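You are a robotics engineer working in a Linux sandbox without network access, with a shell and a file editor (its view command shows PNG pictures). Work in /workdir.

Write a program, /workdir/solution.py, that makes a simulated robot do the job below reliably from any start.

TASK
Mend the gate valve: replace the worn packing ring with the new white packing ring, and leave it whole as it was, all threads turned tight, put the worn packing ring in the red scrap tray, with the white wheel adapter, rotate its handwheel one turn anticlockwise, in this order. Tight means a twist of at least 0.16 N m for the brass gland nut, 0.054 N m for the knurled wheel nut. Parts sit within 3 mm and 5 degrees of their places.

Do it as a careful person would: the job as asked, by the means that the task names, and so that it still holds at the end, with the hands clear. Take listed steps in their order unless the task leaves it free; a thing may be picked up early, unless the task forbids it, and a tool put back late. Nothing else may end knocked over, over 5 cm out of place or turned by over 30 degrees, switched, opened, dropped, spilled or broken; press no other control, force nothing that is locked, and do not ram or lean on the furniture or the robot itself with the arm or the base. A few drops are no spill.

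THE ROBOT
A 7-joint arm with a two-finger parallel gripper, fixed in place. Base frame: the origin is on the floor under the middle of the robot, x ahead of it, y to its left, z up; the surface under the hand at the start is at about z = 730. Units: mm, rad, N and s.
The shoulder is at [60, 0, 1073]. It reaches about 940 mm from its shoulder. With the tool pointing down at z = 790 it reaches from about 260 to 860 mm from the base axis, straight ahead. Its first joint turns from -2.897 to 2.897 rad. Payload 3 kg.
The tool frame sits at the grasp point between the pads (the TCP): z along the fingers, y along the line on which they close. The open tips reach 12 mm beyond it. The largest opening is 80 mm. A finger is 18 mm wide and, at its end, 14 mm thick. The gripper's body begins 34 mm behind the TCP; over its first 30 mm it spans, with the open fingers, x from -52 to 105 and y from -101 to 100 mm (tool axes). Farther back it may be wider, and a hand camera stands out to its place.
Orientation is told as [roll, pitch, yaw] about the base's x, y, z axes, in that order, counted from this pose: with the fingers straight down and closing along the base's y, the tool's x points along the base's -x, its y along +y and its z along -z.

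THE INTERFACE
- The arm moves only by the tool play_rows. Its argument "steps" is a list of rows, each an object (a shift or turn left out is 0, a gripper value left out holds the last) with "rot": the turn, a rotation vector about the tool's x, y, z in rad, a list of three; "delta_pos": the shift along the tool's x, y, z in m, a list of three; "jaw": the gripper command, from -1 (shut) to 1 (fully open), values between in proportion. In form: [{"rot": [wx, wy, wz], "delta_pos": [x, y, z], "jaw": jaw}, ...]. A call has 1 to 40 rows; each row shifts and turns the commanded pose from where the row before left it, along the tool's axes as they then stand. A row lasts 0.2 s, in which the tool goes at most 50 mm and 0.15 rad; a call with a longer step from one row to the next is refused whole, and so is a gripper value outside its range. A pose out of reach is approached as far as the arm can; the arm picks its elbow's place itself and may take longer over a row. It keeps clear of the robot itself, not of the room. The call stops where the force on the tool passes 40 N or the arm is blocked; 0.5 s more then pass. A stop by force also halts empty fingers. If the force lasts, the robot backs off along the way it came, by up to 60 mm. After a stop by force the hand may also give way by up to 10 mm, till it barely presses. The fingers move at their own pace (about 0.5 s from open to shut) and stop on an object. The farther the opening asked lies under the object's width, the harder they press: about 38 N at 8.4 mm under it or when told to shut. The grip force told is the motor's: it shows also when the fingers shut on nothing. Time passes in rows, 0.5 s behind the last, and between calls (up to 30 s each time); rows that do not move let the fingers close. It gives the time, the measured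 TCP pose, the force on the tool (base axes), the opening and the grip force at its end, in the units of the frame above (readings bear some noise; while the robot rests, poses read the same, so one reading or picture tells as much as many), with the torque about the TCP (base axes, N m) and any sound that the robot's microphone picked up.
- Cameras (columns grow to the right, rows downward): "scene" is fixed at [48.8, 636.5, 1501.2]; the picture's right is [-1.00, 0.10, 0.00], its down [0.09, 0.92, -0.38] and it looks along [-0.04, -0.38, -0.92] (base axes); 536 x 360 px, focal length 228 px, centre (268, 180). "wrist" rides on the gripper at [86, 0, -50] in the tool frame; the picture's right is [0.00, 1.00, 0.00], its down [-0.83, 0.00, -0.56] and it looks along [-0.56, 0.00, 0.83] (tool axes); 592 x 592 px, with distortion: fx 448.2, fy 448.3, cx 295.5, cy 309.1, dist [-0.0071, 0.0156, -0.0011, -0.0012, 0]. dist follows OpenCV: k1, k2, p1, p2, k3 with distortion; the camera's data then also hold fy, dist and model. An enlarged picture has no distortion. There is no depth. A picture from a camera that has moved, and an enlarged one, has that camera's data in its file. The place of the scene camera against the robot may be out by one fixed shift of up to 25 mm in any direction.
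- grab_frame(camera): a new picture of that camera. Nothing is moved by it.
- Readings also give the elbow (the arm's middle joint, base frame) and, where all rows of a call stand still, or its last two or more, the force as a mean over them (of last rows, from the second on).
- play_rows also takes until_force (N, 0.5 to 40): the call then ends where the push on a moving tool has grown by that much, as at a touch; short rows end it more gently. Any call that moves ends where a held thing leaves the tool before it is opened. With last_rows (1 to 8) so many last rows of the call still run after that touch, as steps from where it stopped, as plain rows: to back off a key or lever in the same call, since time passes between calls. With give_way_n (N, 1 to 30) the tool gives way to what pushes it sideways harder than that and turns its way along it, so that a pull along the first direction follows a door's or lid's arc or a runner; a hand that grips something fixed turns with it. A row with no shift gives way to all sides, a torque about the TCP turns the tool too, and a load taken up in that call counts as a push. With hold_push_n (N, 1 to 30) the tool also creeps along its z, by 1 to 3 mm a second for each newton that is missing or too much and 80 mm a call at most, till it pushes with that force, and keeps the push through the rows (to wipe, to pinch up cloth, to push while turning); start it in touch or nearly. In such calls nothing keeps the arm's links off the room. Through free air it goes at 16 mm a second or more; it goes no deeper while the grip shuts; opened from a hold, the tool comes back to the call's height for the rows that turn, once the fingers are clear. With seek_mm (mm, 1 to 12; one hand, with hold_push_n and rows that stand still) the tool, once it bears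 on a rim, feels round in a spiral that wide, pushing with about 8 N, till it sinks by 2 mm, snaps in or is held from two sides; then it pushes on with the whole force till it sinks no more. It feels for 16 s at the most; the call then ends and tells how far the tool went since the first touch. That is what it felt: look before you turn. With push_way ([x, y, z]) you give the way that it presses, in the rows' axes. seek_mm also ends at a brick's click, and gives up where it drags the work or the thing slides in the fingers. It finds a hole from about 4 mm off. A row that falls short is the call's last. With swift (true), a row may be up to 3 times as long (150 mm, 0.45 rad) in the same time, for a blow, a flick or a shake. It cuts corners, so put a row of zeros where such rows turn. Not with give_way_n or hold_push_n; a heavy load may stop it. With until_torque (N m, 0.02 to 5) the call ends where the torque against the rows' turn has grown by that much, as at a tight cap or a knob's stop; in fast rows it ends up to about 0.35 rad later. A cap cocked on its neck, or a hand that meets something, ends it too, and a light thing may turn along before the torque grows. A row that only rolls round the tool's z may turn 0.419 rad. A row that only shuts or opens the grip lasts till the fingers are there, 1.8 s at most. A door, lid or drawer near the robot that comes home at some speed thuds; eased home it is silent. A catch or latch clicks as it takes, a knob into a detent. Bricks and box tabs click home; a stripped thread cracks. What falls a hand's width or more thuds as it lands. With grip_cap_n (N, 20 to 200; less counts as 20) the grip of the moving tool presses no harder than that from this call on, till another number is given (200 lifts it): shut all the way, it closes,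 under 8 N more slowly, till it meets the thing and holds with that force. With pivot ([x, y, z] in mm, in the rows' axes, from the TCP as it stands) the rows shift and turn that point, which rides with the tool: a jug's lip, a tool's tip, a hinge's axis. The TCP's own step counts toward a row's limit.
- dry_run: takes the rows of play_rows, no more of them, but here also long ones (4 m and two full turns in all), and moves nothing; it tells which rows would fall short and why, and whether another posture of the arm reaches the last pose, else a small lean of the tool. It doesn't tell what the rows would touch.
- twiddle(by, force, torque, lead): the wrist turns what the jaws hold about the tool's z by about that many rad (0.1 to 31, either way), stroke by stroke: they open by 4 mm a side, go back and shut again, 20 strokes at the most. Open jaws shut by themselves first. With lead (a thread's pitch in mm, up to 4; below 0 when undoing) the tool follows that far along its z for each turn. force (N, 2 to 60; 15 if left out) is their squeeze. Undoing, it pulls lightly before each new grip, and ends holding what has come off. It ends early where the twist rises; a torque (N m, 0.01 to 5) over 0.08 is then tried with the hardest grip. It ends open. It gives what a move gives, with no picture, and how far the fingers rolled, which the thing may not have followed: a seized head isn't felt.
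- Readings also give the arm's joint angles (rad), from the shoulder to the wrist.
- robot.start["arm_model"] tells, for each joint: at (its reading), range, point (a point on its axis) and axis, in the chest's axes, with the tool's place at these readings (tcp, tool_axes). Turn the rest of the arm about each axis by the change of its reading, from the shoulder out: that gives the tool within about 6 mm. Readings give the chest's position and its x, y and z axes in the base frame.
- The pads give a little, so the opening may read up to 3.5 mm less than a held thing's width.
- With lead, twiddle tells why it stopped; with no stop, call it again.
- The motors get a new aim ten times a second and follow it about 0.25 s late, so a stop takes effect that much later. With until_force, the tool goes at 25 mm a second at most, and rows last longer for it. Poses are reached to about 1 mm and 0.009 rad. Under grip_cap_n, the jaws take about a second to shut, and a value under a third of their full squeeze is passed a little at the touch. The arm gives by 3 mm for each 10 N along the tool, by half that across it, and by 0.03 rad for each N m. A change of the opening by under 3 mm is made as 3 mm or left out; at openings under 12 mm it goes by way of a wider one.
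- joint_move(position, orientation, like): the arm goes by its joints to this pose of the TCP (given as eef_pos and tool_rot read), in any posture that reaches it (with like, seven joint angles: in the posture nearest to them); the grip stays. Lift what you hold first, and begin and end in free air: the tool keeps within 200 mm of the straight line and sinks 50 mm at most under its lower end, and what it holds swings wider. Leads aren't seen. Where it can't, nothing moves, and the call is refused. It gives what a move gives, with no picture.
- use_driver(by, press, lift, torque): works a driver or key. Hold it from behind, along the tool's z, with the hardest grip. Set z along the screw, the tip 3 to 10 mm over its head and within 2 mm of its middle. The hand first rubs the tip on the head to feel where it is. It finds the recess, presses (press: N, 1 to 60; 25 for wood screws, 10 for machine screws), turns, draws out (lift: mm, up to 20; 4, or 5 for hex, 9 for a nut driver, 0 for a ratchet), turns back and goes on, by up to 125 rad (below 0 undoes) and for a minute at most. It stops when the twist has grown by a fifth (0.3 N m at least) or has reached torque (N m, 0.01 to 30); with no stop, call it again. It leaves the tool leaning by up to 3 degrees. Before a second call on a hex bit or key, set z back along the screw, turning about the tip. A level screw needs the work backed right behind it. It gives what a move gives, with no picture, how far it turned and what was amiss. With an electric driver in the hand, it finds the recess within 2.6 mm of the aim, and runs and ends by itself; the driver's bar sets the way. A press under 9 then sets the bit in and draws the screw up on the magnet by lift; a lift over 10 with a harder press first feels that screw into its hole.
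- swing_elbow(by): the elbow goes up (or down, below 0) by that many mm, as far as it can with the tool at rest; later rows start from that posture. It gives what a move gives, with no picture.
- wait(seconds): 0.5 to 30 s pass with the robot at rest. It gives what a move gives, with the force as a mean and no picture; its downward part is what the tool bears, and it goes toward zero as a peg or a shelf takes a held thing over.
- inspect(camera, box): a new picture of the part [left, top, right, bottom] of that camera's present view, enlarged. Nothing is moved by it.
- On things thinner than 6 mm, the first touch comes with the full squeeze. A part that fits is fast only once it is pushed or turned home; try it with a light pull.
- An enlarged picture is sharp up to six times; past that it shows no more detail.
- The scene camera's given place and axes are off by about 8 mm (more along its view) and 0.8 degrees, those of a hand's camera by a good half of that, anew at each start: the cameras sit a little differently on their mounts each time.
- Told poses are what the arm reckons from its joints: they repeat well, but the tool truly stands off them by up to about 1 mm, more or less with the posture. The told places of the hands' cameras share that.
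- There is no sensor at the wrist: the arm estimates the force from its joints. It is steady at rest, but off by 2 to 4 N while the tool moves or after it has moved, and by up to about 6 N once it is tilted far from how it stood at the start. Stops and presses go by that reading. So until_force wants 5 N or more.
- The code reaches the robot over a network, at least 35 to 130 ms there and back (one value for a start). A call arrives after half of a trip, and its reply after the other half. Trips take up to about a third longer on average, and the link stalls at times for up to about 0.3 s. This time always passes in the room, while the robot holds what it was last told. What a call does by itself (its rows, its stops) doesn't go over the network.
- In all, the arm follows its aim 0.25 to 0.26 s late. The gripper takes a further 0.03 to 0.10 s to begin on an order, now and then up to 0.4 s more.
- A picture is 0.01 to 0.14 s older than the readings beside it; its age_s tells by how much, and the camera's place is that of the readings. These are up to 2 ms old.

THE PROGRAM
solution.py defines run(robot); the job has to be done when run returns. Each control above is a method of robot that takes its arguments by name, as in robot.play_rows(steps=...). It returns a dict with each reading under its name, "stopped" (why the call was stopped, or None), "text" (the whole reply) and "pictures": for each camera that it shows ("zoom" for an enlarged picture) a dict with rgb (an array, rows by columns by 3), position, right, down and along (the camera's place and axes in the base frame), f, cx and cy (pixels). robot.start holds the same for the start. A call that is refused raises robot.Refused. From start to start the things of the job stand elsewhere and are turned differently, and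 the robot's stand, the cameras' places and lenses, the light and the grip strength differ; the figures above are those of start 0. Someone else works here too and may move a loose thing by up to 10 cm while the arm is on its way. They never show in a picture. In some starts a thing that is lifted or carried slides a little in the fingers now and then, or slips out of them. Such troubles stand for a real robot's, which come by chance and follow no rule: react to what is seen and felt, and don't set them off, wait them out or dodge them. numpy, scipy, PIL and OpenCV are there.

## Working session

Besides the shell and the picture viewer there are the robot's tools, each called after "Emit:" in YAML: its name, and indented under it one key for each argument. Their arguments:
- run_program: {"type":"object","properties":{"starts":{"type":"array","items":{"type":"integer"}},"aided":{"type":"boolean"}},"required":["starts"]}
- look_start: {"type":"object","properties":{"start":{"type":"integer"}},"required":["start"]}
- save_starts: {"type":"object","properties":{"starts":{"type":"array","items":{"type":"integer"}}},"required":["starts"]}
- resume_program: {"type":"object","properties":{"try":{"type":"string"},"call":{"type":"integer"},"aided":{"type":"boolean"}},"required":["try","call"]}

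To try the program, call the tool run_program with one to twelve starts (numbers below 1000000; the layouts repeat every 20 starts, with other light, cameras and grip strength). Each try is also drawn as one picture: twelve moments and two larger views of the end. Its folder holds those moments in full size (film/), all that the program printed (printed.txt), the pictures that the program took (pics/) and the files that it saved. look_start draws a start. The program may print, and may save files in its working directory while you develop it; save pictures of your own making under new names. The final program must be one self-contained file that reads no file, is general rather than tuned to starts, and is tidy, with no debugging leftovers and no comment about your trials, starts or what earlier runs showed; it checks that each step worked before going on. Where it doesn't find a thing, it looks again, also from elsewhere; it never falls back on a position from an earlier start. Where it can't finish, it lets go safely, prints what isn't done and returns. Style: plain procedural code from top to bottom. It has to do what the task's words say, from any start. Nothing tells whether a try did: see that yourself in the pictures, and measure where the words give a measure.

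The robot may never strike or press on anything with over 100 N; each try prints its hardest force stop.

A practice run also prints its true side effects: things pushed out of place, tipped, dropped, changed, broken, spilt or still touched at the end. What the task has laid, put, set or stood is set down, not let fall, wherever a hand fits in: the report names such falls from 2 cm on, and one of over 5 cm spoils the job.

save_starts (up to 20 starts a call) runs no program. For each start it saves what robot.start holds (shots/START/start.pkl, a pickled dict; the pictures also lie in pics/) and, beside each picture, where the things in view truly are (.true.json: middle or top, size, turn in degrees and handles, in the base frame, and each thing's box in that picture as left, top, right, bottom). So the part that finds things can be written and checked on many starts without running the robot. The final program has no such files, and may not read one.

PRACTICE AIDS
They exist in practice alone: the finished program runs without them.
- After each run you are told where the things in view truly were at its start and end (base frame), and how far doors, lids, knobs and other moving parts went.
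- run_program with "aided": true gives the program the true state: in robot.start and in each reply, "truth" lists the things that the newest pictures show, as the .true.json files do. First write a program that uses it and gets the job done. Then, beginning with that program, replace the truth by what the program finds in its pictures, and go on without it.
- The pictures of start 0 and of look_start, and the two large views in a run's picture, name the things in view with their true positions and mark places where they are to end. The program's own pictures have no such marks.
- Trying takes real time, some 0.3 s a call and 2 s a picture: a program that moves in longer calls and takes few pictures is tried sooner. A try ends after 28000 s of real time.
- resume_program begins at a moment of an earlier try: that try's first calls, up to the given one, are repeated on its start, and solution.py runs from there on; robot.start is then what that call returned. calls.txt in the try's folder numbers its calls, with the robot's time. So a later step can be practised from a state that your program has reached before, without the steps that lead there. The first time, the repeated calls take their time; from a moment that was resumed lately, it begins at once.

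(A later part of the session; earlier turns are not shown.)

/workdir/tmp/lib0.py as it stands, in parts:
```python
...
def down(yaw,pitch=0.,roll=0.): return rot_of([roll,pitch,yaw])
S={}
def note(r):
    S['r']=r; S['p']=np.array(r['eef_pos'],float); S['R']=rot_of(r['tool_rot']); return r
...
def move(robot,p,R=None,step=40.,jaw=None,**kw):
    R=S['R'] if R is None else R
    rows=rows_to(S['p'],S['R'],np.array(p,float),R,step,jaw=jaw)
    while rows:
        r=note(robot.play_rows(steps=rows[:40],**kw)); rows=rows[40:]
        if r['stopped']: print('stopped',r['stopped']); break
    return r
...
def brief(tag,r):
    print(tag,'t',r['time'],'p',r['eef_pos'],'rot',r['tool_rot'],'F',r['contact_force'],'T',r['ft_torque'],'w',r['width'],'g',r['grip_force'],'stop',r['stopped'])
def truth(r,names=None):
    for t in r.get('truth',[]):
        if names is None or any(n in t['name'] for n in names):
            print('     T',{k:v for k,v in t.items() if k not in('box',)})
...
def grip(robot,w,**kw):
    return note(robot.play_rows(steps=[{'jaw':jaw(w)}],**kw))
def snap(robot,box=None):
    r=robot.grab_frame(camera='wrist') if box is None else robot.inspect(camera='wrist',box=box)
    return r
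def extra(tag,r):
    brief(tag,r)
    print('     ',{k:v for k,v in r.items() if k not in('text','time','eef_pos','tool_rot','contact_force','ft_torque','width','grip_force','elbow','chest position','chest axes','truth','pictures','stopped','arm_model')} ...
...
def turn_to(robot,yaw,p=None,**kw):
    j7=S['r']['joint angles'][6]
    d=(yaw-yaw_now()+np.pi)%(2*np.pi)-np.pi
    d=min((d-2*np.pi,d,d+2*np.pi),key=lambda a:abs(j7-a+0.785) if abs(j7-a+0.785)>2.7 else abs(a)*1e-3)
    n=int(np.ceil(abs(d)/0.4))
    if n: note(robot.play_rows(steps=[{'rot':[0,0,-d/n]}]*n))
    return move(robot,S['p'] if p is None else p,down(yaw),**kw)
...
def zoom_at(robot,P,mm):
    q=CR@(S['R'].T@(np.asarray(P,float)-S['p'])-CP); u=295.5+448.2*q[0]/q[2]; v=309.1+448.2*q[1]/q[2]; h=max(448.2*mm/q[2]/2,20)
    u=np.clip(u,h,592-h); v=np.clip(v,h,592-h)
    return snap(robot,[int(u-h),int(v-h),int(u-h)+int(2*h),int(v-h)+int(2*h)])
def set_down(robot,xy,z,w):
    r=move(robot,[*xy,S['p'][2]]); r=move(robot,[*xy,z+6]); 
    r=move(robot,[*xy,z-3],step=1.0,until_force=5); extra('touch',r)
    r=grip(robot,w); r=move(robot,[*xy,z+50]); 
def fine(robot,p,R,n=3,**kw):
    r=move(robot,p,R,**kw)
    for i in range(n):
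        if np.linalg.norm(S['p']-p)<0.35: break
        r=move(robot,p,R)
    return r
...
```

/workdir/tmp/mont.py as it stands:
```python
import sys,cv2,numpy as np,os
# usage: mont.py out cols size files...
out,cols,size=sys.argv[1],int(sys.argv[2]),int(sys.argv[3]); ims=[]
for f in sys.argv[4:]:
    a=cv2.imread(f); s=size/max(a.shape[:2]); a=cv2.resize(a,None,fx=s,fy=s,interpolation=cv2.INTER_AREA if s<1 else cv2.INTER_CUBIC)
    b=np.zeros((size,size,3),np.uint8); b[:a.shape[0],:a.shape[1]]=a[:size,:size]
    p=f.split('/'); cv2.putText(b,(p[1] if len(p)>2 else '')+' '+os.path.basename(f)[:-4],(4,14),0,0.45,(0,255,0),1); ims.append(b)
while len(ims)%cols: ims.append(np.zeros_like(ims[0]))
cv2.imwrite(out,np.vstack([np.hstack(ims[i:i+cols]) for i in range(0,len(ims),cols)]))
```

```bash
cd /workdir; grep -v "^      {" runs/011_start3/printed.txt | head -9| cut -c1-200; tail -43 runs/011_start3/calls.txt | awk '{printf "%s:%s ",$1,substr($4,1,4)}'; P=runs/011_start3/pics; python3 tmp/mont.py tmp/a.png 3 500 $(ls $P/*.png | tail -6)
```

```text
push t 503.7 p [444.5, -20.1, 865.3] rot [0.007, -0.003, 1.529] F [-3.2, 0.0, 15.9] T [0.02, 0.33, 0.11] w 48.7 g 41.4 stop None
     T {'name': 'red practice handwheel', 'centre': [445.0, -20.0, 855.0], 'size': [58.0, 52.0, 10.0], 'yaw': -93.0, 'tilt': 0, 'foot_top_z': [850.0, 861.0]}
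     T {'name': 'red practice handwheel', 'centre': [445.0, -20.0, 855.0], 'size': [58.0, 52.0, 10.0], 'yaw': -93.0, 'tilt': 0, 'foot_top_z': [850.0, 861.0]}
at t 516.1 p [340.3, -130.9, 746.5] rot [0.002, 0.002, -0.002] F [-0.6, 0.0, -0.3] T [0.1, -0.12, 0.1] w 34.7 g 0.1 stop None
g t 518.2 p [340.4, -130.8, 746.2] rot [0.002, 0.002, -0.002] F [-0.8, 0.3, 0.3] T [0.04, -0.16, 0.09] w 16.8 g 24.6 stop None
over t 523.3 p [444.9, -19.9, 895.1] rot [0.002, 0.0, -0.002] F [-0.3, -0.2, 0.4] T [0.05, -0.02, 0.14] w 16.8 g 24.9 stop None
     T {'name': 'knurled wheel nut', 'centre': [444.0, -20.0, 886.0], 'size': [18.0, 17.0, 14.0], 'yaw': -109.0, 'tilt': 0, 'foot_top_z': [879.0, 893.0]}
stopped stopped in row 19: the force on the tool changed by as much as was asked; the commanded pose now lies on the row's line, as far along as the tool got
down t 527.9 p [445.9, -19.9, 877.8] rot [0.002, -0.002, 0.0] F [2.1, 1.7, 0.2] T [0.1, -0.12, 0.12] w 16.8 g 24.5 stop stopped in row 19: the force on the tool changed by as much as was asked; the co
187:play 188:insp 189:play 190:play 191:insp 192:play 193:play 194:play 195:play 196:play 197:play 198:play 199:play 200:play 201:play 202:play 203:play 204:play 205:insp 206:play 207:insp 208:twid 209:grab 210:twid 211:grab 212:play 213:play 214:play 215:play 216:play 217:grab 218:play 219:play 220:grab 221:play 222:grab 223:play 224:play 225:grab 226:play 227:join 228:grab 229:insp 
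```

View /workdir/tmp/a.png

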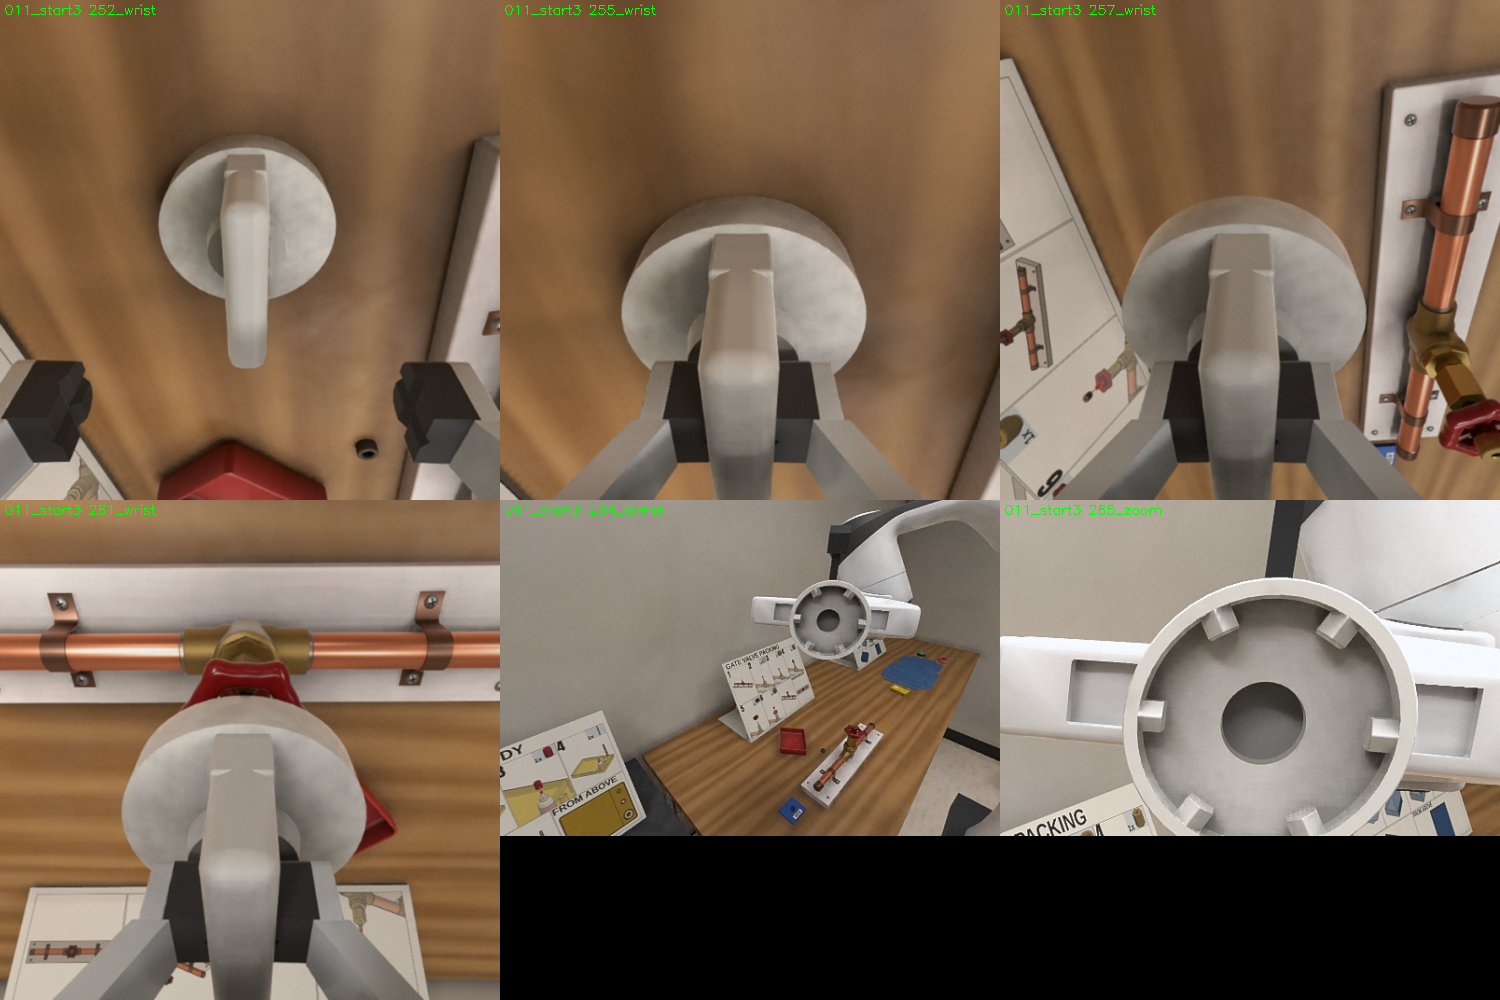

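```bash
cd /workdir; cat tmp/lib0.py > solution.py; cat >> solution.py <<'E'
def run(robot):
    note(robot.start)
    V=np.array([445,-20.])
    r=note(robot.joint_move(position=[445,-20,950],orientation=[0,0,np.radians(-93)],like=[0,-0.2,0,2.7,0,0.6,1.57])); extra('jm',r)
    r=fine(robot,np.array([*V,925]),down(np.radians(-93))); r=snap(robot); truth(r,['adapter'])
    r=move(robot,[*V,885],step=1,until_force=6); extra('down',r); r=snap(robot); truth(r,['adapter'])
    r=move(robot,[*V,S['p'][2]+1.5],step=1); brief('up',r)
    for i in range(10):
        r=note(robot.play_rows(steps=[{'rot':[0,0,-np.radians(1)]}]*3)); brief('turn',r); r=snap(robot); print([(t['name'][:12],t.get('yaw'),t.get('now')) for t in r['truth'] if 'wheel' in t['name'] or 'stem' in t['name']])
    r=note(robot.play_rows(steps=[{'rot':[0,0,-np.radians(5)]}]*30)); brief('turn',r); r=snap(robot); print([(t['name'][:12],t.get('yaw'),t.get('now')) for t in r['truth'] if 'wheel' in t['name'] or 'stem' in t['name']])
    r=move(robot,S['p']+[0,0,40],step=4); brief('up',r); r=snap(robot); truth(r,['wheel','stem'])
E
```

```text
(no output)
```

Emit:
resume_program:
  try: "011_start3"
  call: 224
  aided: true

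```text
start 3: the program ran to its end; ended at 657 s after 32 calls; force stops 0; side effects: none; picture: runs/012_start3/film.png
truly, at the start (base frame, mm): white packing ring middle [465.0, 250.0, 748.0], turned -90.0 degrees; brass gland nut middle [445.0, -20.0, 824.0], turned -90.0 degrees; red practice handwheel middle [445.0, -20.0, 855.0], turned -90.0 degrees; knurled wheel nut middle [445.0, -20.0, 866.0], turned -90.0 degrees; red scrap tray top [617.0, 48.0, 734.0], turned 130.0 degrees; white wheel adapter middle [583.0, -197.0, 760.0], turned -97.0 degrees; brass valve stem middle [445.0, -20.0, 839.0], turned to -0.0 degrees (shut 0.0, open 1440.0); red scrap tray middle [617.0, 48.0, 743.0], turned 130.0 degrees; leaflet middle [816.0, -53.0, 863.0], turned -90.0 degrees
truly, at the end (base frame, mm): brass gland nut middle [445.0, -20.0, 824.0], turned -25.0 degrees; red practice handwheel middle [445.0, -20.0, 855.0], turned -93.0 degrees; knurled wheel nut middle [445.0, -20.0, 866.0], turned -104.0 degrees; worn packing ring middle [521.0, 1.0, 734.0], turned -91.0 degrees; red scrap tray top [617.0, 48.0, 734.0], turned 130.0 degrees; white wheel adapter middle [445.0, -19.0, 932.0], turned -94.0 degrees; red scrap tray middle [617.0, 48.0, 743.0], turned 130.0 degrees; leaflet middle [816.0, -53.0, 863.0], turned -90.0 degrees
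truly, parts that move: brass valve stem turns from 0 (shut) to 1440 (open) degrees: -0 at the start, -0 to -0 on the way, 0 at the end
.2 stop None
[('red practice', -93.0, None), ('knurled whee', -104.0, None), ('white wheel ', 96.0, None)]
turn t 639.3 p [444.6, -20.5, 909.6] rot [0.003, -0.003, -1.422] F [-0.2, 0.4, 0.5] T [0.0, 0.0, 0.06] w 13.7 g 41.2 stop None
[('red practice', -93.0, None), ('knurled whee', -104.0, None), ('white wheel ', 98.0, None)]
turn t 640.6 p [444.7, -20.7, 909.7] rot [0.004, -0.003, -1.361] F [-0.3, -0.4, -0.4] T [0.02, -0.02, 0.05] w 13.7 g 40.4 stop None
[('red practice', -93.0, None), ('knurled whee', -104.0, None), ('white wheel ', 102.0, None)]
turn t 641.9 p [444.7, -20.7, 909.8] rot [0.003, -0.003, -1.314] F [-0.1, 0.0, 0.3] T [0.0, -0.05, 0.04] w 13.7 g 40.7 stop None
[('red practice', -93.0, None), ('knurled whee', -104.0, None), ('white wheel ', 105.0, None)]
turn t 643.3 p [444.7, -20.8, 910.4] rot [0.003, -0.004, -1.263] F [-0.2, 0.0, 0.8] T [-0.06, -0.02, 0.04] w 13.7 g 41.2 stop None
[('red practice', -93.0, None), ('knurled whee', -104.0, None), ('white wheel ', 107.0, None)]
turn t 644.6 p [444.8, -20.7, 909.9] rot [0.003, -0.004, -1.208] F [0.8, -0.1, 0.3] T [0.04, 0.09, 0.12] w 13.7 g 41.3 stop None
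[('red practice', -93.0, None), ('knurled whee', -104.0, None), ('white wheel ', 111.0, None)]
turn t 645.9 p [444.8, -20.7, 909.5] rot [0.004, -0.003, -1.159] F [-0.7, -0.2, 0.4] T [0.01, -0.1, 0.16] w 13.7 g 41.5 stop None
[('red practice', -93.0, None), ('knurled whee', -104.0, None), ('white wheel ', 113.0, None)]
turn t 647.3 p [444.9, -21.0, 909.9] rot [0.003, -0.003, -1.105] F [-0.1, 1.7, 0.3] T [-0.08, -0.01, 0.05] w 13.7 g 40.5 stop None
[('red practice', -93.0, None), ('knurled whee', -104.0, None), ('white wheel ', 117.0, None)]
turn t 654.0 p [444.8, -20.7, 910.0] rot [-0.003, -0.004, 1.513] F [0.2, 0.5, -0.2] T [-0.06, 0.04, 0.06] w 13.7 g 40.7 stop None
[('red practice', -93.0, None), ('knurled whee', -104.0, None), ('white wheel ', -93.0, None)]
up t 656.8 p [444.4, -20.2, 949.8] rot [-0.004, -0.003, 1.511] F [0.1, -0.5, -0.4] T [0.14, 0.06, 0.09] w 13.7 g 40.9 stop None
     T {'name': 'red practice handwheel', 'centre': [445.0, -20.0, 855.0], 'size': [58.0, 52.0, 10.0], 'yaw': -93.0, 'tilt': 0, 'foot_top_z': [850.0, 861.0]}
     T {'name': 'knurled wheel nut', 'centre': [445.0, -20.0, 866.0], 'size': [18.0, 17.0, 14.0], 'yaw': -104.0, 'tilt': 0, 'foot_top_z': [859.0, 873.0]}
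     T {'name': 'white wheel adapter', 'centre': [445.0, -19.0, 932.0], 'size': [72.0, 72.0, 60.0], 'yaw': -94.0, 'tilt': 0, 'foot_top_z': [902.0, 962.0]}
```

```bash
cd /workdir; head -12 runs/012_start3/printed.txt | cut -c1-200; tail -32 runs/012_start3/calls.txt | awk '{printf "%s:%s ",$1,substr($4,1,4)}'; P=runs/012_start3/pics; python3 tmp/mont.py tmp/a.png 3 500 $(ls $P/*.png | tail -14 | head -2) $(ls $P/*.png | tail -1)
```

```text
jm t 625.9 p [444.8, -20.1, 950.1] rot [-0.002, 0.0, -1.616] F [0.8, 0.4, -0.1] T [0.02, 0.18, 0.1] w 13.7 g 40.6 stop None
      {'joint angles': [-0.096, -0.29, 0.047, 2.737, 0.023, 0.696, 1.548], 'stops so far': '2, the hardest at 40 N'}
     T {'name': 'white wheel adapter', 'centre': [445.0, -22.0, 907.0], 'size': [72.0, 72.0, 60.0], 'yaw': 87.0, 'tilt': 0, 'foot_top_z': [877.0, 938.0]}
stopped stopped in row 19: the force on the tool changed by as much as was asked; the commanded pose now lies on the row's line, as far along as the tool got
down t 632.9 p [445.5, -19.5, 908.2] rot [0.005, -0.004, -1.625] F [0.8, 0.0, 1.3] T [0.04, 0.07, 0.07] w 13.7 g 40.7 stop stopped in row 19: the force on the tool changed by as much as was asked; the
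      {'joint angles': [-0.105, -0.178, 0.058, 2.768, 0.012, 0.548, 1.569], "joints allow a turn about the tool's z of": [0.524, -5.411], 'stops so far': '2, the hardest at 40 N', 'stopped in row 19':
     T {'name': 'white wheel adapter', 'centre': [445.0, -21.0, 891.0], 'size': [72.0, 72.0, 60.0], 'yaw': 87.0, 'tilt': 0, 'foot_top_z': [860.0, 921.0]}
up t 634.0 p [444.5, -20.3, 909.9] rot [0.005, -0.005, -1.625] F [1.3, -0.9, 1.3] T [0.07, 0.15, 0.07] w 13.7 g 41.2 stop None
turn t 635.3 p [444.6, -20.4, 909.5] rot [0.005, -0.005, -1.576] F [-0.1, 1.0, 0.9] T [-0.1, -0.1, 0.06] w 13.7 g 41.4 stop None
[('red practice', -93.0, None), ('knurled whee', -104.0, None), ('white wheel ', 90.0, None)]
turn t 636.6 p [444.6, -20.5, 909.6] rot [0.003, -0.003, -1.52] F [-0.1, 0.3, 0.1] T [-0.01, -0.03, 0.12] w 13.7 g 40.7 stop None
[('red practice', -93.0, None), ('knurled whee', -104.0, None), ('white wheel ', 93.0, None)]
225:join 226:play 227:play 228:play 229:grab 230:play 231:grab 232:play 233:play 234:grab 235:play 236:grab 237:play 238:grab 239:play 240:grab 241:play 242:grab 243:play 244:grab 245:play 246:grab 247:play 248:grab 249:play 250:grab 251:play 252:grab 253:play 254:grab 255:play 256:grab 
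```

View /workdir/tmp/a.png

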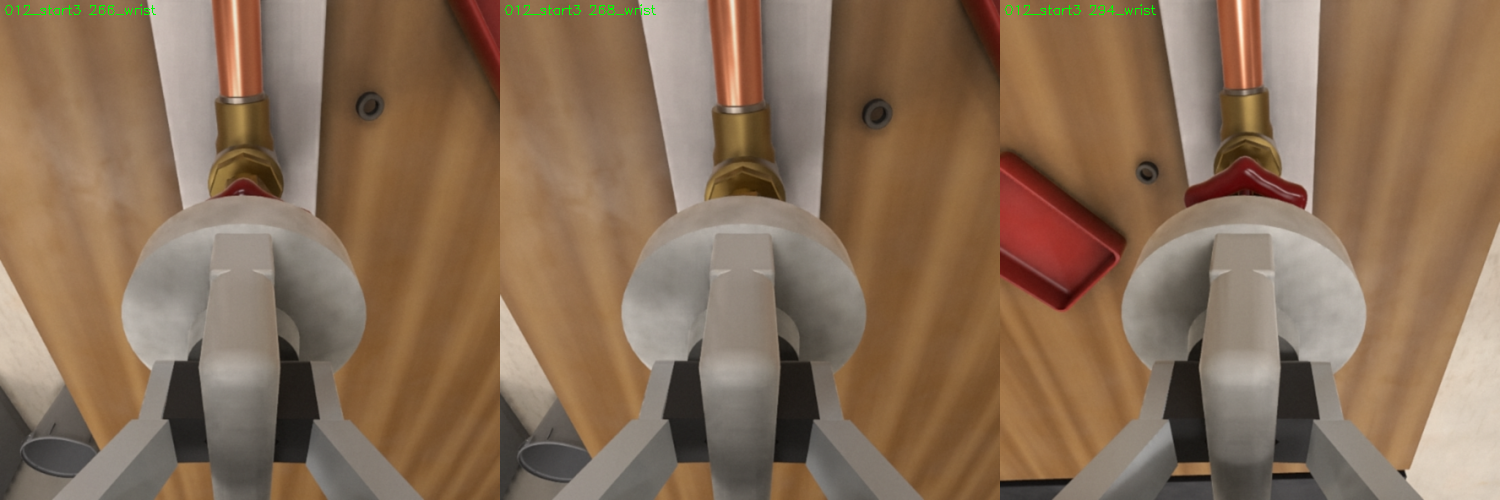

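```bash
cd /workdir; cat tmp/lib0.py > solution.py; cat >> solution.py <<'E'
def run(robot):
    note(robot.start)
    V=np.array([445,-20.])
    def tr(r): return [(t['name'][:12],t.get('centre'),t.get('yaw'),t.get('now')) for t in r['truth'] if 'adapter' in t['name'] or 'stem' in t['name'] or 'handw' in t['name']]
    for dx,dy,a in [(0,1.5,0),(0,3,0),(0,4,0),(1.5,1.5,0),(-1.5,1.5,0),(0,1.5,8),(0,1.5,-8),(0,1.5,14),(0,1.5,30),(0,1.5,0)]:
        R=down(np.radians(-93+a)); P=V+[dx,dy]
        fine(robot,np.array([*P,914]),R); 
        r=move(robot,[*P,890],step=1,until_force=6); print(dx,dy,a,r['eef_pos'],r['contact_force'],r['tool_rot'],bool(r['stopped']),r.get('heard'),tr(snap(robot)))
        if (dx,dy,a)==(0,1.5,0) and S.get('once'): break
        S['once']=1
        move(robot,[*S['p'][:2],914],step=5)
    r=move(robot,S['p']+[0,0,1.0],step=1); brief('up',r)
    for i in range(8):
        r=note(robot.play_rows(steps=[{'rot':[0,0,-np.radians(1)]}]*3)); brief('turn',r); print(tr(snap(robot)))
    r=note(robot.play_rows(steps=[{'rot':[0,0,-np.radians(5)]}]*31)); brief('turn',r); print(tr(snap(robot)))
    r=move(robot,S['p']+[0,0,40],step=4); brief('up',r);  print(tr(snap(robot)))
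E
```

```text
(no output)
```

Emit:
resume_program:
  try: "012_start3"
  call: 228
  aided: true

```text
start 3: the program ran to its end; ended at 724 s after 82 calls; force stops 0; side effects: none; picture: runs/013_start3/film.png
truly, at the start (base frame, mm): white packing ring middle [465.0, 250.0, 748.0], turned -90.0 degrees; brass gland nut middle [445.0, -20.0, 824.0], turned -90.0 degrees; red practice handwheel middle [445.0, -20.0, 855.0], turned -90.0 degrees; knurled wheel nut middle [445.0, -20.0, 866.0], turned -90.0 degrees; red scrap tray top [617.0, 48.0, 734.0], turned 130.0 degrees; white wheel adapter middle [583.0, -197.0, 760.0], turned -97.0 degrees; brass valve stem middle [445.0, -20.0, 839.0], turned to -0.0 degrees (shut 0.0, open 1440.0); red scrap tray middle [617.0, 48.0, 743.0], turned 130.0 degrees; leaflet middle [816.0, -53.0, 863.0], turned -90.0 degrees
truly, at the end (base frame, mm): brass gland nut middle [445.0, -20.0, 824.0], turned -25.0 degrees; red practice handwheel middle [445.0, -20.0, 855.0], turned 76.0 degrees; worn packing ring middle [521.0, 1.0, 734.0], turned -91.0 degrees; red scrap tray top [617.0, 48.0, 734.0], turned 130.0 degrees; white wheel adapter middle [445.0, -18.0, 919.0], turned -94.0 degrees; red scrap tray middle [617.0, 48.0, 743.0], turned 130.0 degrees; leaflet middle [816.0, -53.0, 863.0], turned -90.0 degrees
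truly, parts that move: brass valve stem turns from 0 (shut) to 1440 (open) degrees: -0 at the start, -0 to -0 on the way, -0 at the end
[445.3, -18.1, 896.4] rot [-0.002, 0.005, -1.63] F [-0.4, -0.5, 0.0] T [0.06, -0.04, 0.03] w 13.7 g 41.2 stop None
turn t 704.6 p [445.4, -18.1, 896.9] rot [-0.002, 0.005, -1.579] F [0.7, -0.6, 0.0] T [0.13, 0.03, 0.01] w 13.7 g 41.4 stop None
[('red practice', [445.0, -20.0, 855.0], -93.0, None), ('white wheel ', [445.0, -20.0, 879.0], 89.0, None)]
turn t 706.0 p [445.4, -18.1, 896.3] rot [-0.002, 0.005, -1.522] F [0.0, 0.5, -0.8] T [0.02, 0.0, 0.05] w 13.7 g 40.6 stop None
[('red practice', [445.0, -20.0, 855.0], -93.0, None), ('white wheel ', [446.0, -20.0, 879.0], 93.0, None)]
turn t 707.3 p [445.3, -18.2, 897.0] rot [-0.002, 0.005, -1.471] F [-1.5, -0.1, -0.3] T [0.06, -0.12, 0.1] w 13.7 g 41.3 stop None
[('red practice', [445.0, -20.0, 855.0], -93.0, None), ('white wheel ', [446.0, -20.0, 879.0], 96.0, None)]
turn t 708.7 p [444.8, -18.5, 896.5] rot [-0.004, 0.004, -1.422] F [-0.4, 0.3, 0.1] T [-0.08, -0.08, 0.01] w 13.7 g 41.3 stop None
[('red practice', [445.0, -20.0, 855.0], -92.0, None), ('white wheel ', [445.0, -20.0, 879.0], 98.0, None)]
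turn t 710.0 p [445.0, -18.4, 896.5] rot [-0.003, 0.004, -1.368] F [-0.6, -0.2, 0.6] T [0.01, -0.11, -0.01] w 13.7 g 40.5 stop None
[('red practice', [445.0, -20.0, 855.0], -89.0, None), ('white wheel ', [445.0, -20.0, 879.0], 101.0, None)]
turn t 711.4 p [445.0, -18.4, 896.4] rot [-0.004, 0.003, -1.314] F [0.3, 0.2, 0.4] T [0.02, -0.02, -0.07] w 13.7 g 41.2 stop None
[('red practice', [445.0, -20.0, 855.0], -86.0, None), ('white wheel ', [445.0, -20.0, 879.0], 105.0, None)]
turn t 712.7 p [444.9, -18.4, 896.4] rot [-0.004, 0.004, -1.262] F [-0.1, -0.1, 0.5] T [0.17, 0.0, -0.06] w 13.7 g 40.6 stop None
[('red practice', [445.0, -20.0, 855.0], -83.0, None), ('white wheel ', [445.0, -20.0, 879.0], 108.0, None)]
turn t 714.1 p [444.8, -18.4, 896.4] rot [-0.004, 0.002, -1.208] F [0.2, -0.3, 0.2] T [0.16, -0.01, -0.03] w 13.7 g 40.7 stop None
[('red practice', [445.0, -20.0, 855.0], -80.0, None), ('white wheel ', [445.0, -20.0, 879.0], 111.0, None)]
turn t 721.0 p [444.8, -20.3, 896.2] rot [0.002, -0.002, 1.494] F [0.7, -4.9, -0.2] T [-0.13, 0.06, -0.14] w 13.7 g 40.8 stop None
[('red practice', [445.0, -20.0, 855.0], 75.0, None), ('white wheel ', [445.0, -20.0, 879.0], -95.0, None)]
up t 723.8 p [445.4, -18.4, 936.3] rot [0.002, -0.004, 1.499] F [-0.1, 0.9, -1.4] T [-0.08, -0.11, 0.1] w 13.7 g 41.0 stop None
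[('red practice', [445.0, -20.0, 855.0], 76.0, None), ('white wheel ', [445.0, -18.0, 919.0], -94.0, None)]
```

```bash
cd /workdir; grep -v ^stopped runs/013_start3/printed.txt | cut -c1-240 | sed 's/red practice/wheel/;s/white wheel /ad/;s/, None//g' | head -32
```

```text
0 1.5 0 [445.6, -18.7, 895.4] [-0.9, 0.3, 2.0] [0.002, -0.004, -1.62] True None [('wheel', [445.0, -20.0, 855.0], -93.0), ('ad', [445.0, -21.0, 878.0], 87.0)]
0 3 0 [445.3, -16.9, 908.2] [0.4, -0.5, 1.4] [0.001, -0.003, -1.619] True None [('wheel', [445.0, -20.0, 855.0], -93.0), ('ad', [445.0, -19.0, 891.0], 87.0)]
0 4 0 [445.3, -16.6, 908.2] [-0.2, -0.3, 0.5] [0.002, -0.004, -1.62] True None [('wheel', [445.0, -20.0, 855.0], -93.0), ('ad', [445.0, -18.0, 891.0], 87.0)]
1.5 1.5 0 [446.7, -18.0, 907.9] [-0.2, 0.1, 2.4] [-0.005, -0.002, -1.627] True None [('wheel', [445.0, -20.0, 855.0], -93.0), ('ad', [447.0, -20.0, 890.0], 87.0)]
-1.5 1.5 0 [443.4, -18.1, 908.4] [1.1, 0.2, 1.2] [-0.004, -0.002, -1.621] True None [('wheel', [445.0, -20.0, 855.0], -93.0), ('ad', [444.0, -20.0, 891.0], 87.0)]
0 1.5 8 [445.2, -18.5, 895.6] [0.9, 1.0, 2.1] [0.002, 0.003, -1.487] True None [('wheel', [445.0, -20.0, 855.0], -93.0), ('ad', [445.0, -20.0, 878.0], 95.0)]
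0 1.5 -8 [444.8, -18.0, 895.4] [-0.8, 0.7, 1.8] [-0.002, 0.0, -1.766] True None [('wheel', [445.0, -20.0, 855.0], -93.0), ('ad', [445.0, -20.0, 878.0], 79.0)]
0 1.5 14 [444.9, -18.3, 906.0] [0.4, 0.9, 0.7] [0.0, -0.005, -1.38] True None [('wheel', [445.0, -20.0, 855.0], -93.0), ('ad', [445.0, -20.0, 888.0], 101.0)]
0 1.5 30 [445.3, -18.2, 908.4] [0.4, 0.0, 1.6] [-0.002, 0.003, -1.101] True None [('wheel', [445.0, -20.0, 855.0], -93.0), ('ad', [446.0, -20.0, 891.0], 117.0)]
0 1.5 0 [445.3, -18.0, 895.5] [0.0, 0.6, 0.8] [-0.002, 0.003, -1.63] True None [('wheel', [445.0, -20.0, 855.0], -93.0), ('ad', [445.0, -20.0, 878.0], 86.0)]
up t 703.4 p [445.3, -18.1, 896.4] rot [-0.002, 0.005, -1.63] F [-0.4, -0.5, 0.0] T [0.06, -0.04, 0.03] w 13.7 g 41.2 stop None
turn t 704.6 p [445.4, -18.1, 896.9] rot [-0.002, 0.005, -1.579] F [0.7, -0.6, 0.0] T [0.13, 0.03, 0.01] w 13.7 g 41.4 stop None
[('wheel', [445.0, -20.0, 855.0], -93.0), ('ad', [445.0, -20.0, 879.0], 89.0)]
turn t 706.0 p [445.4, -18.1, 896.3] rot [-0.002, 0.005, -1.522] F [0.0, 0.5, -0.8] T [0.02, 0.0, 0.05] w 13.7 g 40.6 stop None
[('wheel', [445.0, -20.0, 855.0], -93.0), ('ad', [446.0, -20.0, 879.0], 93.0)]
turn t 707.3 p [445.3, -18.2, 897.0] rot [-0.002, 0.005, -1.471] F [-1.5, -0.1, -0.3] T [0.06, -0.12, 0.1] w 13.7 g 41.3 stop None
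[('wheel', [445.0, -20.0, 855.0], -93.0), ('ad', [446.0, -20.0, 879.0], 96.0)]
turn t 708.7 p [444.8, -18.5, 896.5] rot [-0.004, 0.004, -1.422] F [-0.4, 0.3, 0.1] T [-0.08, -0.08, 0.01] w 13.7 g 41.3 stop None
[('wheel', [445.0, -20.0, 855.0], -92.0), ('ad', [445.0, -20.0, 879.0], 98.0)]
turn t 710.0 p [445.0, -18.4, 896.5] rot [-0.003, 0.004, -1.368] F [-0.6, -0.2, 0.6] T [0.01, -0.11, -0.01] w 13.7 g 40.5 stop None
[('wheel', [445.0, -20.0, 855.0], -89.0), ('ad', [445.0, -20.0, 879.0], 101.0)]
turn t 711.4 p [445.0, -18.4, 896.4] rot [-0.004, 0.003, -1.314] F [0.3, 0.2, 0.4] T [0.02, -0.02, -0.07] w 13.7 g 41.2 stop None
[('wheel', [445.0, -20.0, 855.0], -86.0), ('ad', [445.0, -20.0, 879.0], 105.0)]
turn t 712.7 p [444.9, -18.4, 896.4] rot [-0.004, 0.004, -1.262] F [-0.1, -0.1, 0.5] T [0.17, 0.0, -0.06] w 13.7 g 40.6 stop None
[('wheel', [445.0, -20.0, 855.0], -83.0), ('ad', [445.0, -20.0, 879.0], 108.0)]
turn t 714.1 p [444.8, -18.4, 896.4] rot [-0.004, 0.002, -1.208] F [0.2, -0.3, 0.2] T [0.16, -0.01, -0.03] w 13.7 g 40.7 stop None
[('wheel', [445.0, -20.0, 855.0], -80.0), ('ad', [445.0, -20.0, 879.0], 111.0)]
turn t 721.0 p [444.8, -20.3, 896.2] rot [0.002, -0.002, 1.494] F [0.7, -4.9, -0.2] T [-0.13, 0.06, -0.14] w 13.7 g 40.8 stop None
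[('wheel', [445.0, -20.0, 855.0], 75.0), ('ad', [445.0, -20.0, 879.0], -95.0)]
up t 723.8 p [445.4, -18.4, 936.3] rot [0.002, -0.004, 1.499] F [-0.1, 0.9, -1.4] T [-0.08, -0.11, 0.1] w 13.7 g 41.0 stop None
[('wheel', [445.0, -20.0, 855.0], 76.0), ('ad', [445.0, -18.0, 919.0], -94.0)]
```

```bash
cd /workdir; grep -A1 "^push" runs/011_start3/printed.txt | cut -c1-400; cat tmp/lib0.py > solution.py; cat >> solution.py <<'E'
def run(robot):
    note(robot.start)
    V=np.array([445,-20.])
    r=move(robot,[*V,1000]); r=move(robot,[445,-100,1000]); r=snap(robot); truth(r,['stem','wheel','nut'])
    r=zoom_at(robot,[*V,860],70); truth(r,['stem','wheel','nut'])
E
```

```text
push t 503.7 p [444.5, -20.1, 865.3] rot [0.007, -0.003, 1.529] F [-3.2, 0.0, 15.9] T [0.02, 0.33, 0.11] w 48.7 g 41.4 stop None
      {'mean force': [-3.06, 0.71, 13.86], 'joint angles': [-1.478, -0.393, 1.573, 2.717, 0.789, 0.578, -2.138], "joints allow a turn about the tool's z of": [4.538, -1.92], 'heard': 'snap', 'stops so far': '2, the hardest at 40 N'}
```

Emit:
resume_program:
  try: "013_start3"
  call: 309
  aided: true

```text
start 3: the program ran to its end; ended at 726 s after 4 calls; force stops 0; side effects: none; picture: runs/014_start3/film.png
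truly, at the start (base frame, mm): white packing ring middle [465.0, 250.0, 748.0], turned -90.0 degrees; brass gland nut middle [445.0, -20.0, 824.0], turned -90.0 degrees; red practice handwheel middle [445.0, -20.0, 855.0], turned -90.0 degrees; knurled wheel nut middle [445.0, -20.0, 866.0], turned -90.0 degrees; red scrap tray top [617.0, 48.0, 734.0], turned 130.0 degrees; white wheel adapter middle [583.0, -197.0, 760.0], turned -97.0 degrees; brass valve stem middle [445.0, -20.0, 839.0], turned to -0.0 degrees (shut 0.0, open 1440.0); red scrap tray middle [617.0, 48.0, 743.0], turned 130.0 degrees; leaflet middle [816.0, -53.0, 863.0], turned -90.0 degrees
truly, at the end (base frame, mm): brass gland nut middle [445.0, -20.0, 824.0], turned -25.0 degrees; red practice handwheel middle [445.0, -20.0, 855.0], turned 76.0 degrees; knurled wheel nut middle [445.0, -20.0, 866.0], turned 64.0 degrees; red scrap tray top [617.0, 48.0, 734.0], turned 130.0 degrees; white wheel adapter middle [445.0, -99.0, 982.0], turned -94.0 degrees; red scrap tray middle [617.0, 48.0, 743.0], turned 130.0 degrees; leaflet middle [816.0, -53.0, 863.0], turned -90.0 degrees
truly, parts that move: brass valve stem turns from 0 (shut) to 1440 (open) degrees: -0 at the start, -0 to -0 on the way, -0 at the end
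     T {'name': 'brass gland nut', 'centre': [445.0, -20.0, 824.0], 'size': [24.0, 28.0, 26.0], 'yaw': -25.0, 'tilt': 0, 'foot_top_z': [811.0, 837.0]}
     T {'name': 'red practice handwheel', 'centre': [445.0, -20.0, 855.0], 'size': [58.0, 52.0, 10.0], 'yaw': 76.0, 'tilt': 0, 'foot_top_z': [850.0, 861.0]}
     T {'name': 'knurled wheel nut', 'centre': [445.0, -20.0, 866.0], 'size': [18.0, 17.0, 14.0], 'yaw': 64.0, 'tilt': 0, 'foot_top_z': [859.0, 873.0]}
     T {'name': 'white wheel adapter', 'centre': [445.0, -99.0, 982.0], 'size': [72.0, 72.0, 60.0], 'yaw': -94.0, 'tilt': 0, 'foot_top_z': [952.0, 1012.0]}
     T {'name': 'brass gland nut', 'centre': [445.0, -20.0, 824.0], 'size': [24.0, 28.0, 26.0], 'yaw': -25.0, 'tilt': 0, 'foot_top_z': [811.0, 837.0]}
     T {'name': 'red practice handwheel', 'centre': [445.0, -20.0, 855.0], 'size': [58.0, 52.0, 10.0], 'yaw': 76.0, 'tilt': 0, 'foot_top_z': [850.0, 861.0]}
     T {'name': 'knurled wheel nut', 'centre': [445.0, -20.0, 866.0], 'size': [18.0, 17.0, 14.0], 'yaw': 64.0, 'tilt': 0, 'foot_top_z': [859.0, 873.0]}
     T {'name': 'white wheel adapter', 'centre': [445.0, -99.0, 982.0], 'size': [72.0, 72.0, 60.0], 'yaw': -94.0, 'tilt': 0, 'foot_top_z': [952.0, 1012.0]}
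```

```bash
cd /workdir; cat tmp/lib0.py > solution.py; cat >> solution.py <<'E'
def run(robot):
    note(robot.start)
    V=np.array([445,-20.])
    r=move(robot,[*V,1000]); set_down(robot,[583,-197],778,80); move(robot,[583,-197,1000]); 
    r=turn_to(robot,0,[520,-20,1000]); r=snap(robot); truth(r,['stem','wheel','nut'])
    r=move(robot,[530,-20,920]); r=snap(robot); truth(r,['stem'])
    r=move(robot,[*V,900]); r=snap(robot); truth(r,['stem'])
    r=move(robot,[400,-20,860],down(0,-0.6));r=snap(robot); truth(r,['stem'])
E
```

```text
(no output)
```

Emit:
resume_program:
  try: "013_start3"
  call: 309
  aided: true

```text
start 3: the program ran to its end; ended at 746 s after 16 calls; force stops 0; side effects: none; picture: runs/015_start3/film.png
truly, at the start (base frame, mm): white packing ring middle [465.0, 250.0, 748.0], turned -90.0 degrees; brass gland nut middle [445.0, -20.0, 824.0], turned -90.0 degrees; red practice handwheel middle [445.0, -20.0, 855.0], turned -90.0 degrees; knurled wheel nut middle [445.0, -20.0, 866.0], turned -90.0 degrees; red scrap tray top [617.0, 48.0, 734.0], turned 130.0 degrees; white wheel adapter middle [583.0, -197.0, 760.0], turned -97.0 degrees; brass valve stem middle [445.0, -20.0, 839.0], turned to -0.0 degrees (shut 0.0, open 1440.0); red scrap tray middle [617.0, 48.0, 743.0], turned 130.0 degrees; leaflet middle [816.0, -53.0, 863.0], turned -90.0 degrees
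truly, at the end (base frame, mm): brass gland nut middle [445.0, -20.0, 824.0], turned -25.0 degrees; red practice handwheel middle [445.0, -20.0, 855.0], turned 76.0 degrees; knurled wheel nut middle [445.0, -20.0, 866.0], turned 64.0 degrees; red scrap tray top [617.0, 48.0, 734.0], turned 130.0 degrees; white wheel adapter middle [583.0, -196.0, 760.0], turned -94.0 degrees; brass valve stem middle [445.0, -20.0, 839.0], turned to 168.7 degrees (shut 0.0, open 1440.0); red scrap tray middle [617.0, 48.0, 743.0], turned 130.0 degrees; leaflet middle [816.0, -53.0, 863.0], turned -90.0 degrees
truly, parts that move: brass valve stem turns from 0 (shut) to 1440 (open) degrees: -0 at the start, -0 to 168.7 on the way, 168.7 at the end
stopped stopped in row 10: the force on the tool changed by as much as was asked; the commanded pose now lies on the row's line, as far along as the tool got
touch t 731.3 p [583.1, -196.4, 778.0] rot [0.002, -0.005, 1.499] F [0.4, 0.4, 0.4] T [-0.03, 0.01, 0.04] w 13.7 g 41.7 stop stopped in row 10: the force on the tool changed by as much as was asked; the commanded pose now lies on the row's line, as far along as the tool got
      {'joint angles': [-0.061, 0.574, -0.271, 2.149, 0.34, 0.463, -2.096], "joints allow a turn about the tool's z of": [4.712, -2.443], 'stops so far': '2, the hardest at 40 N', 'stopped in row 10': "the force on the tool changed by as much as was asked; the commanded pose now lies on the row's line, as far along as the tool got"}
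     T {'name': 'brass gland nut', 'centre': [445.0, -20.0, 824.0], 'size': [24.0, 28.0, 26.0], 'yaw': -25.0, 'tilt': 0, 'foot_top_z': [811.0, 837.0]}
     T {'name': 'red practice handwheel', 'centre': [445.0, -20.0, 855.0], 'size': [58.0, 52.0, 10.0], 'yaw': 76.0, 'tilt': 0, 'foot_top_z': [850.0, 861.0]}
     T {'name': 'knurled wheel nut', 'centre': [445.0, -20.0, 866.0], 'size': [18.0, 17.0, 14.0], 'yaw': 64.0, 'tilt': 0, 'foot_top_z': [859.0, 873.0]}
     T {'name': 'white wheel adapter', 'centre': [583.0, -196.0, 760.0], 'size': [72.0, 72.0, 60.0], 'yaw': -94.0, 'tilt': 0, 'foot_top_z': [730.0, 790.0]}
     T {'name': 'brass valve stem', 'centre': [445.0, -20.0, 839.0], 'moves': 'turns', 'axis': [0.0, 0.0, 1.0], 'pivot': [445.0, -20.0, 850.0], 'now': 168.7, 'shut_open': [0.0, 1440.0]}
     T {'name': 'brass valve stem', 'centre': [445.0, -20.0, 839.0], 'moves': 'turns', 'axis': [0.0, 0.0, 1.0], 'pivot': [445.0, -20.0, 850.0], 'now': 168.7, 'shut_open': [0.0, 1440.0]}
     T {'name': 'brass valve stem', 'centre': [445.0, -20.0, 839.0], 'moves': 'turns', 'axis': [0.0, 0.0, 1.0], 'pivot': [445.0, -20.0, 850.0], 'now': 168.7, 'shut_open': [0.0, 1440.0]}
```

```bash
cd /workdir; cat tmp/lib0.py > solution.py; cat >> solution.py <<'E'
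def run(robot):
    note(robot.start)
    V=[t for t in robot.start['truth'] if 'handwheel' in t['name']][0]; V=np.array(V['centre'][:2]); b=np.arctan2(V[1],V[0]-60)
    log=[]
    def pic(tag,P=None,mm=0):
        r=zoom_at(robot,P,mm) if P is not None else snap(robot)
        log.append((tag,{k:v for k,v in S['r'].items() if k not in('pictures','truth')},list(r['pictures'].values())[0],V))
    move(robot,[*V,1000],down(b)); pic('wide'); 
    for w in (80,40,0):
        grip(robot,w); pic('w%d'%w)
    r=snap(robot,[196,400,396,592]); log.append(('fing',S['r'],r['pictures']['zoom'],V))
    grip(robot,80)
    for dy,z,off,pitch in [(0,1000,(0,0),0),(0,940,(0,0),0),(0,895,(0,0),0),(1.57,895,(0,0),0),(1.57,960,(30,0),0),(2.8,960,(0,0),0),(2.8,895,(0,0),0),(0,895,(0,0),0),(-1.57,895,(0,0),0),(-1.57,960,(0,40),0),(0,940,(0,-50),0),(0,920,(60,0),0),(0,920,(0,0),0.3),(0,910,(0,0),-0.3),(0,895,(0,0),0)]:
        turn_to(robot,b+dy,[*(V+off),z]); 
        if pitch: move(robot,[*(V+off),z],down(b+dy,pitch))
        pic('nut',[*V,868],45)
    pickle.dump(log,open('log.pkl','wb'))
    P0=S['p'].copy(); print('rest',S['r']['eef_pos'],S['r']['tool_rot'],S['r']['joint angles'])
    cum=np.zeros(3)
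    for d,n in [((0,0,-20),5),((0,0,20),5),((0,0,-20),20),((0,0,20),20),((0,0,0),3),((.3,0,0),1),((.3,0,0),1),((.3,0,0),1),((-.3,0,0),1),((-.3,0,0),1),((-.3,0,0),1),((0,.3,0),1),((0,.3,0),1),((0,.3,0),1),((0,-.3,0),1),((0,-.3,0),1),((0,-.3,0),1),((0,0,-.3),1),((0,0,-.3),1),((0,0,.3),1),((0,0,.3),1),((0,0,-100),3),((0,0,100),3),((0,0,0),5),((0,0,0),10)]:
        R=S['R']; r=note(robot.play_rows(steps=[{'delta_pos':(np.array(d)/n/1000).tolist()}]*n)); cum+=d
        print(d,n,np.round(down(b).T@(S['p']-P0)-cum,1),np.round(Rot.from_matrix(down(b).T@S['R']).as_rotvec(),3))
E
```

```text
(no output)
```

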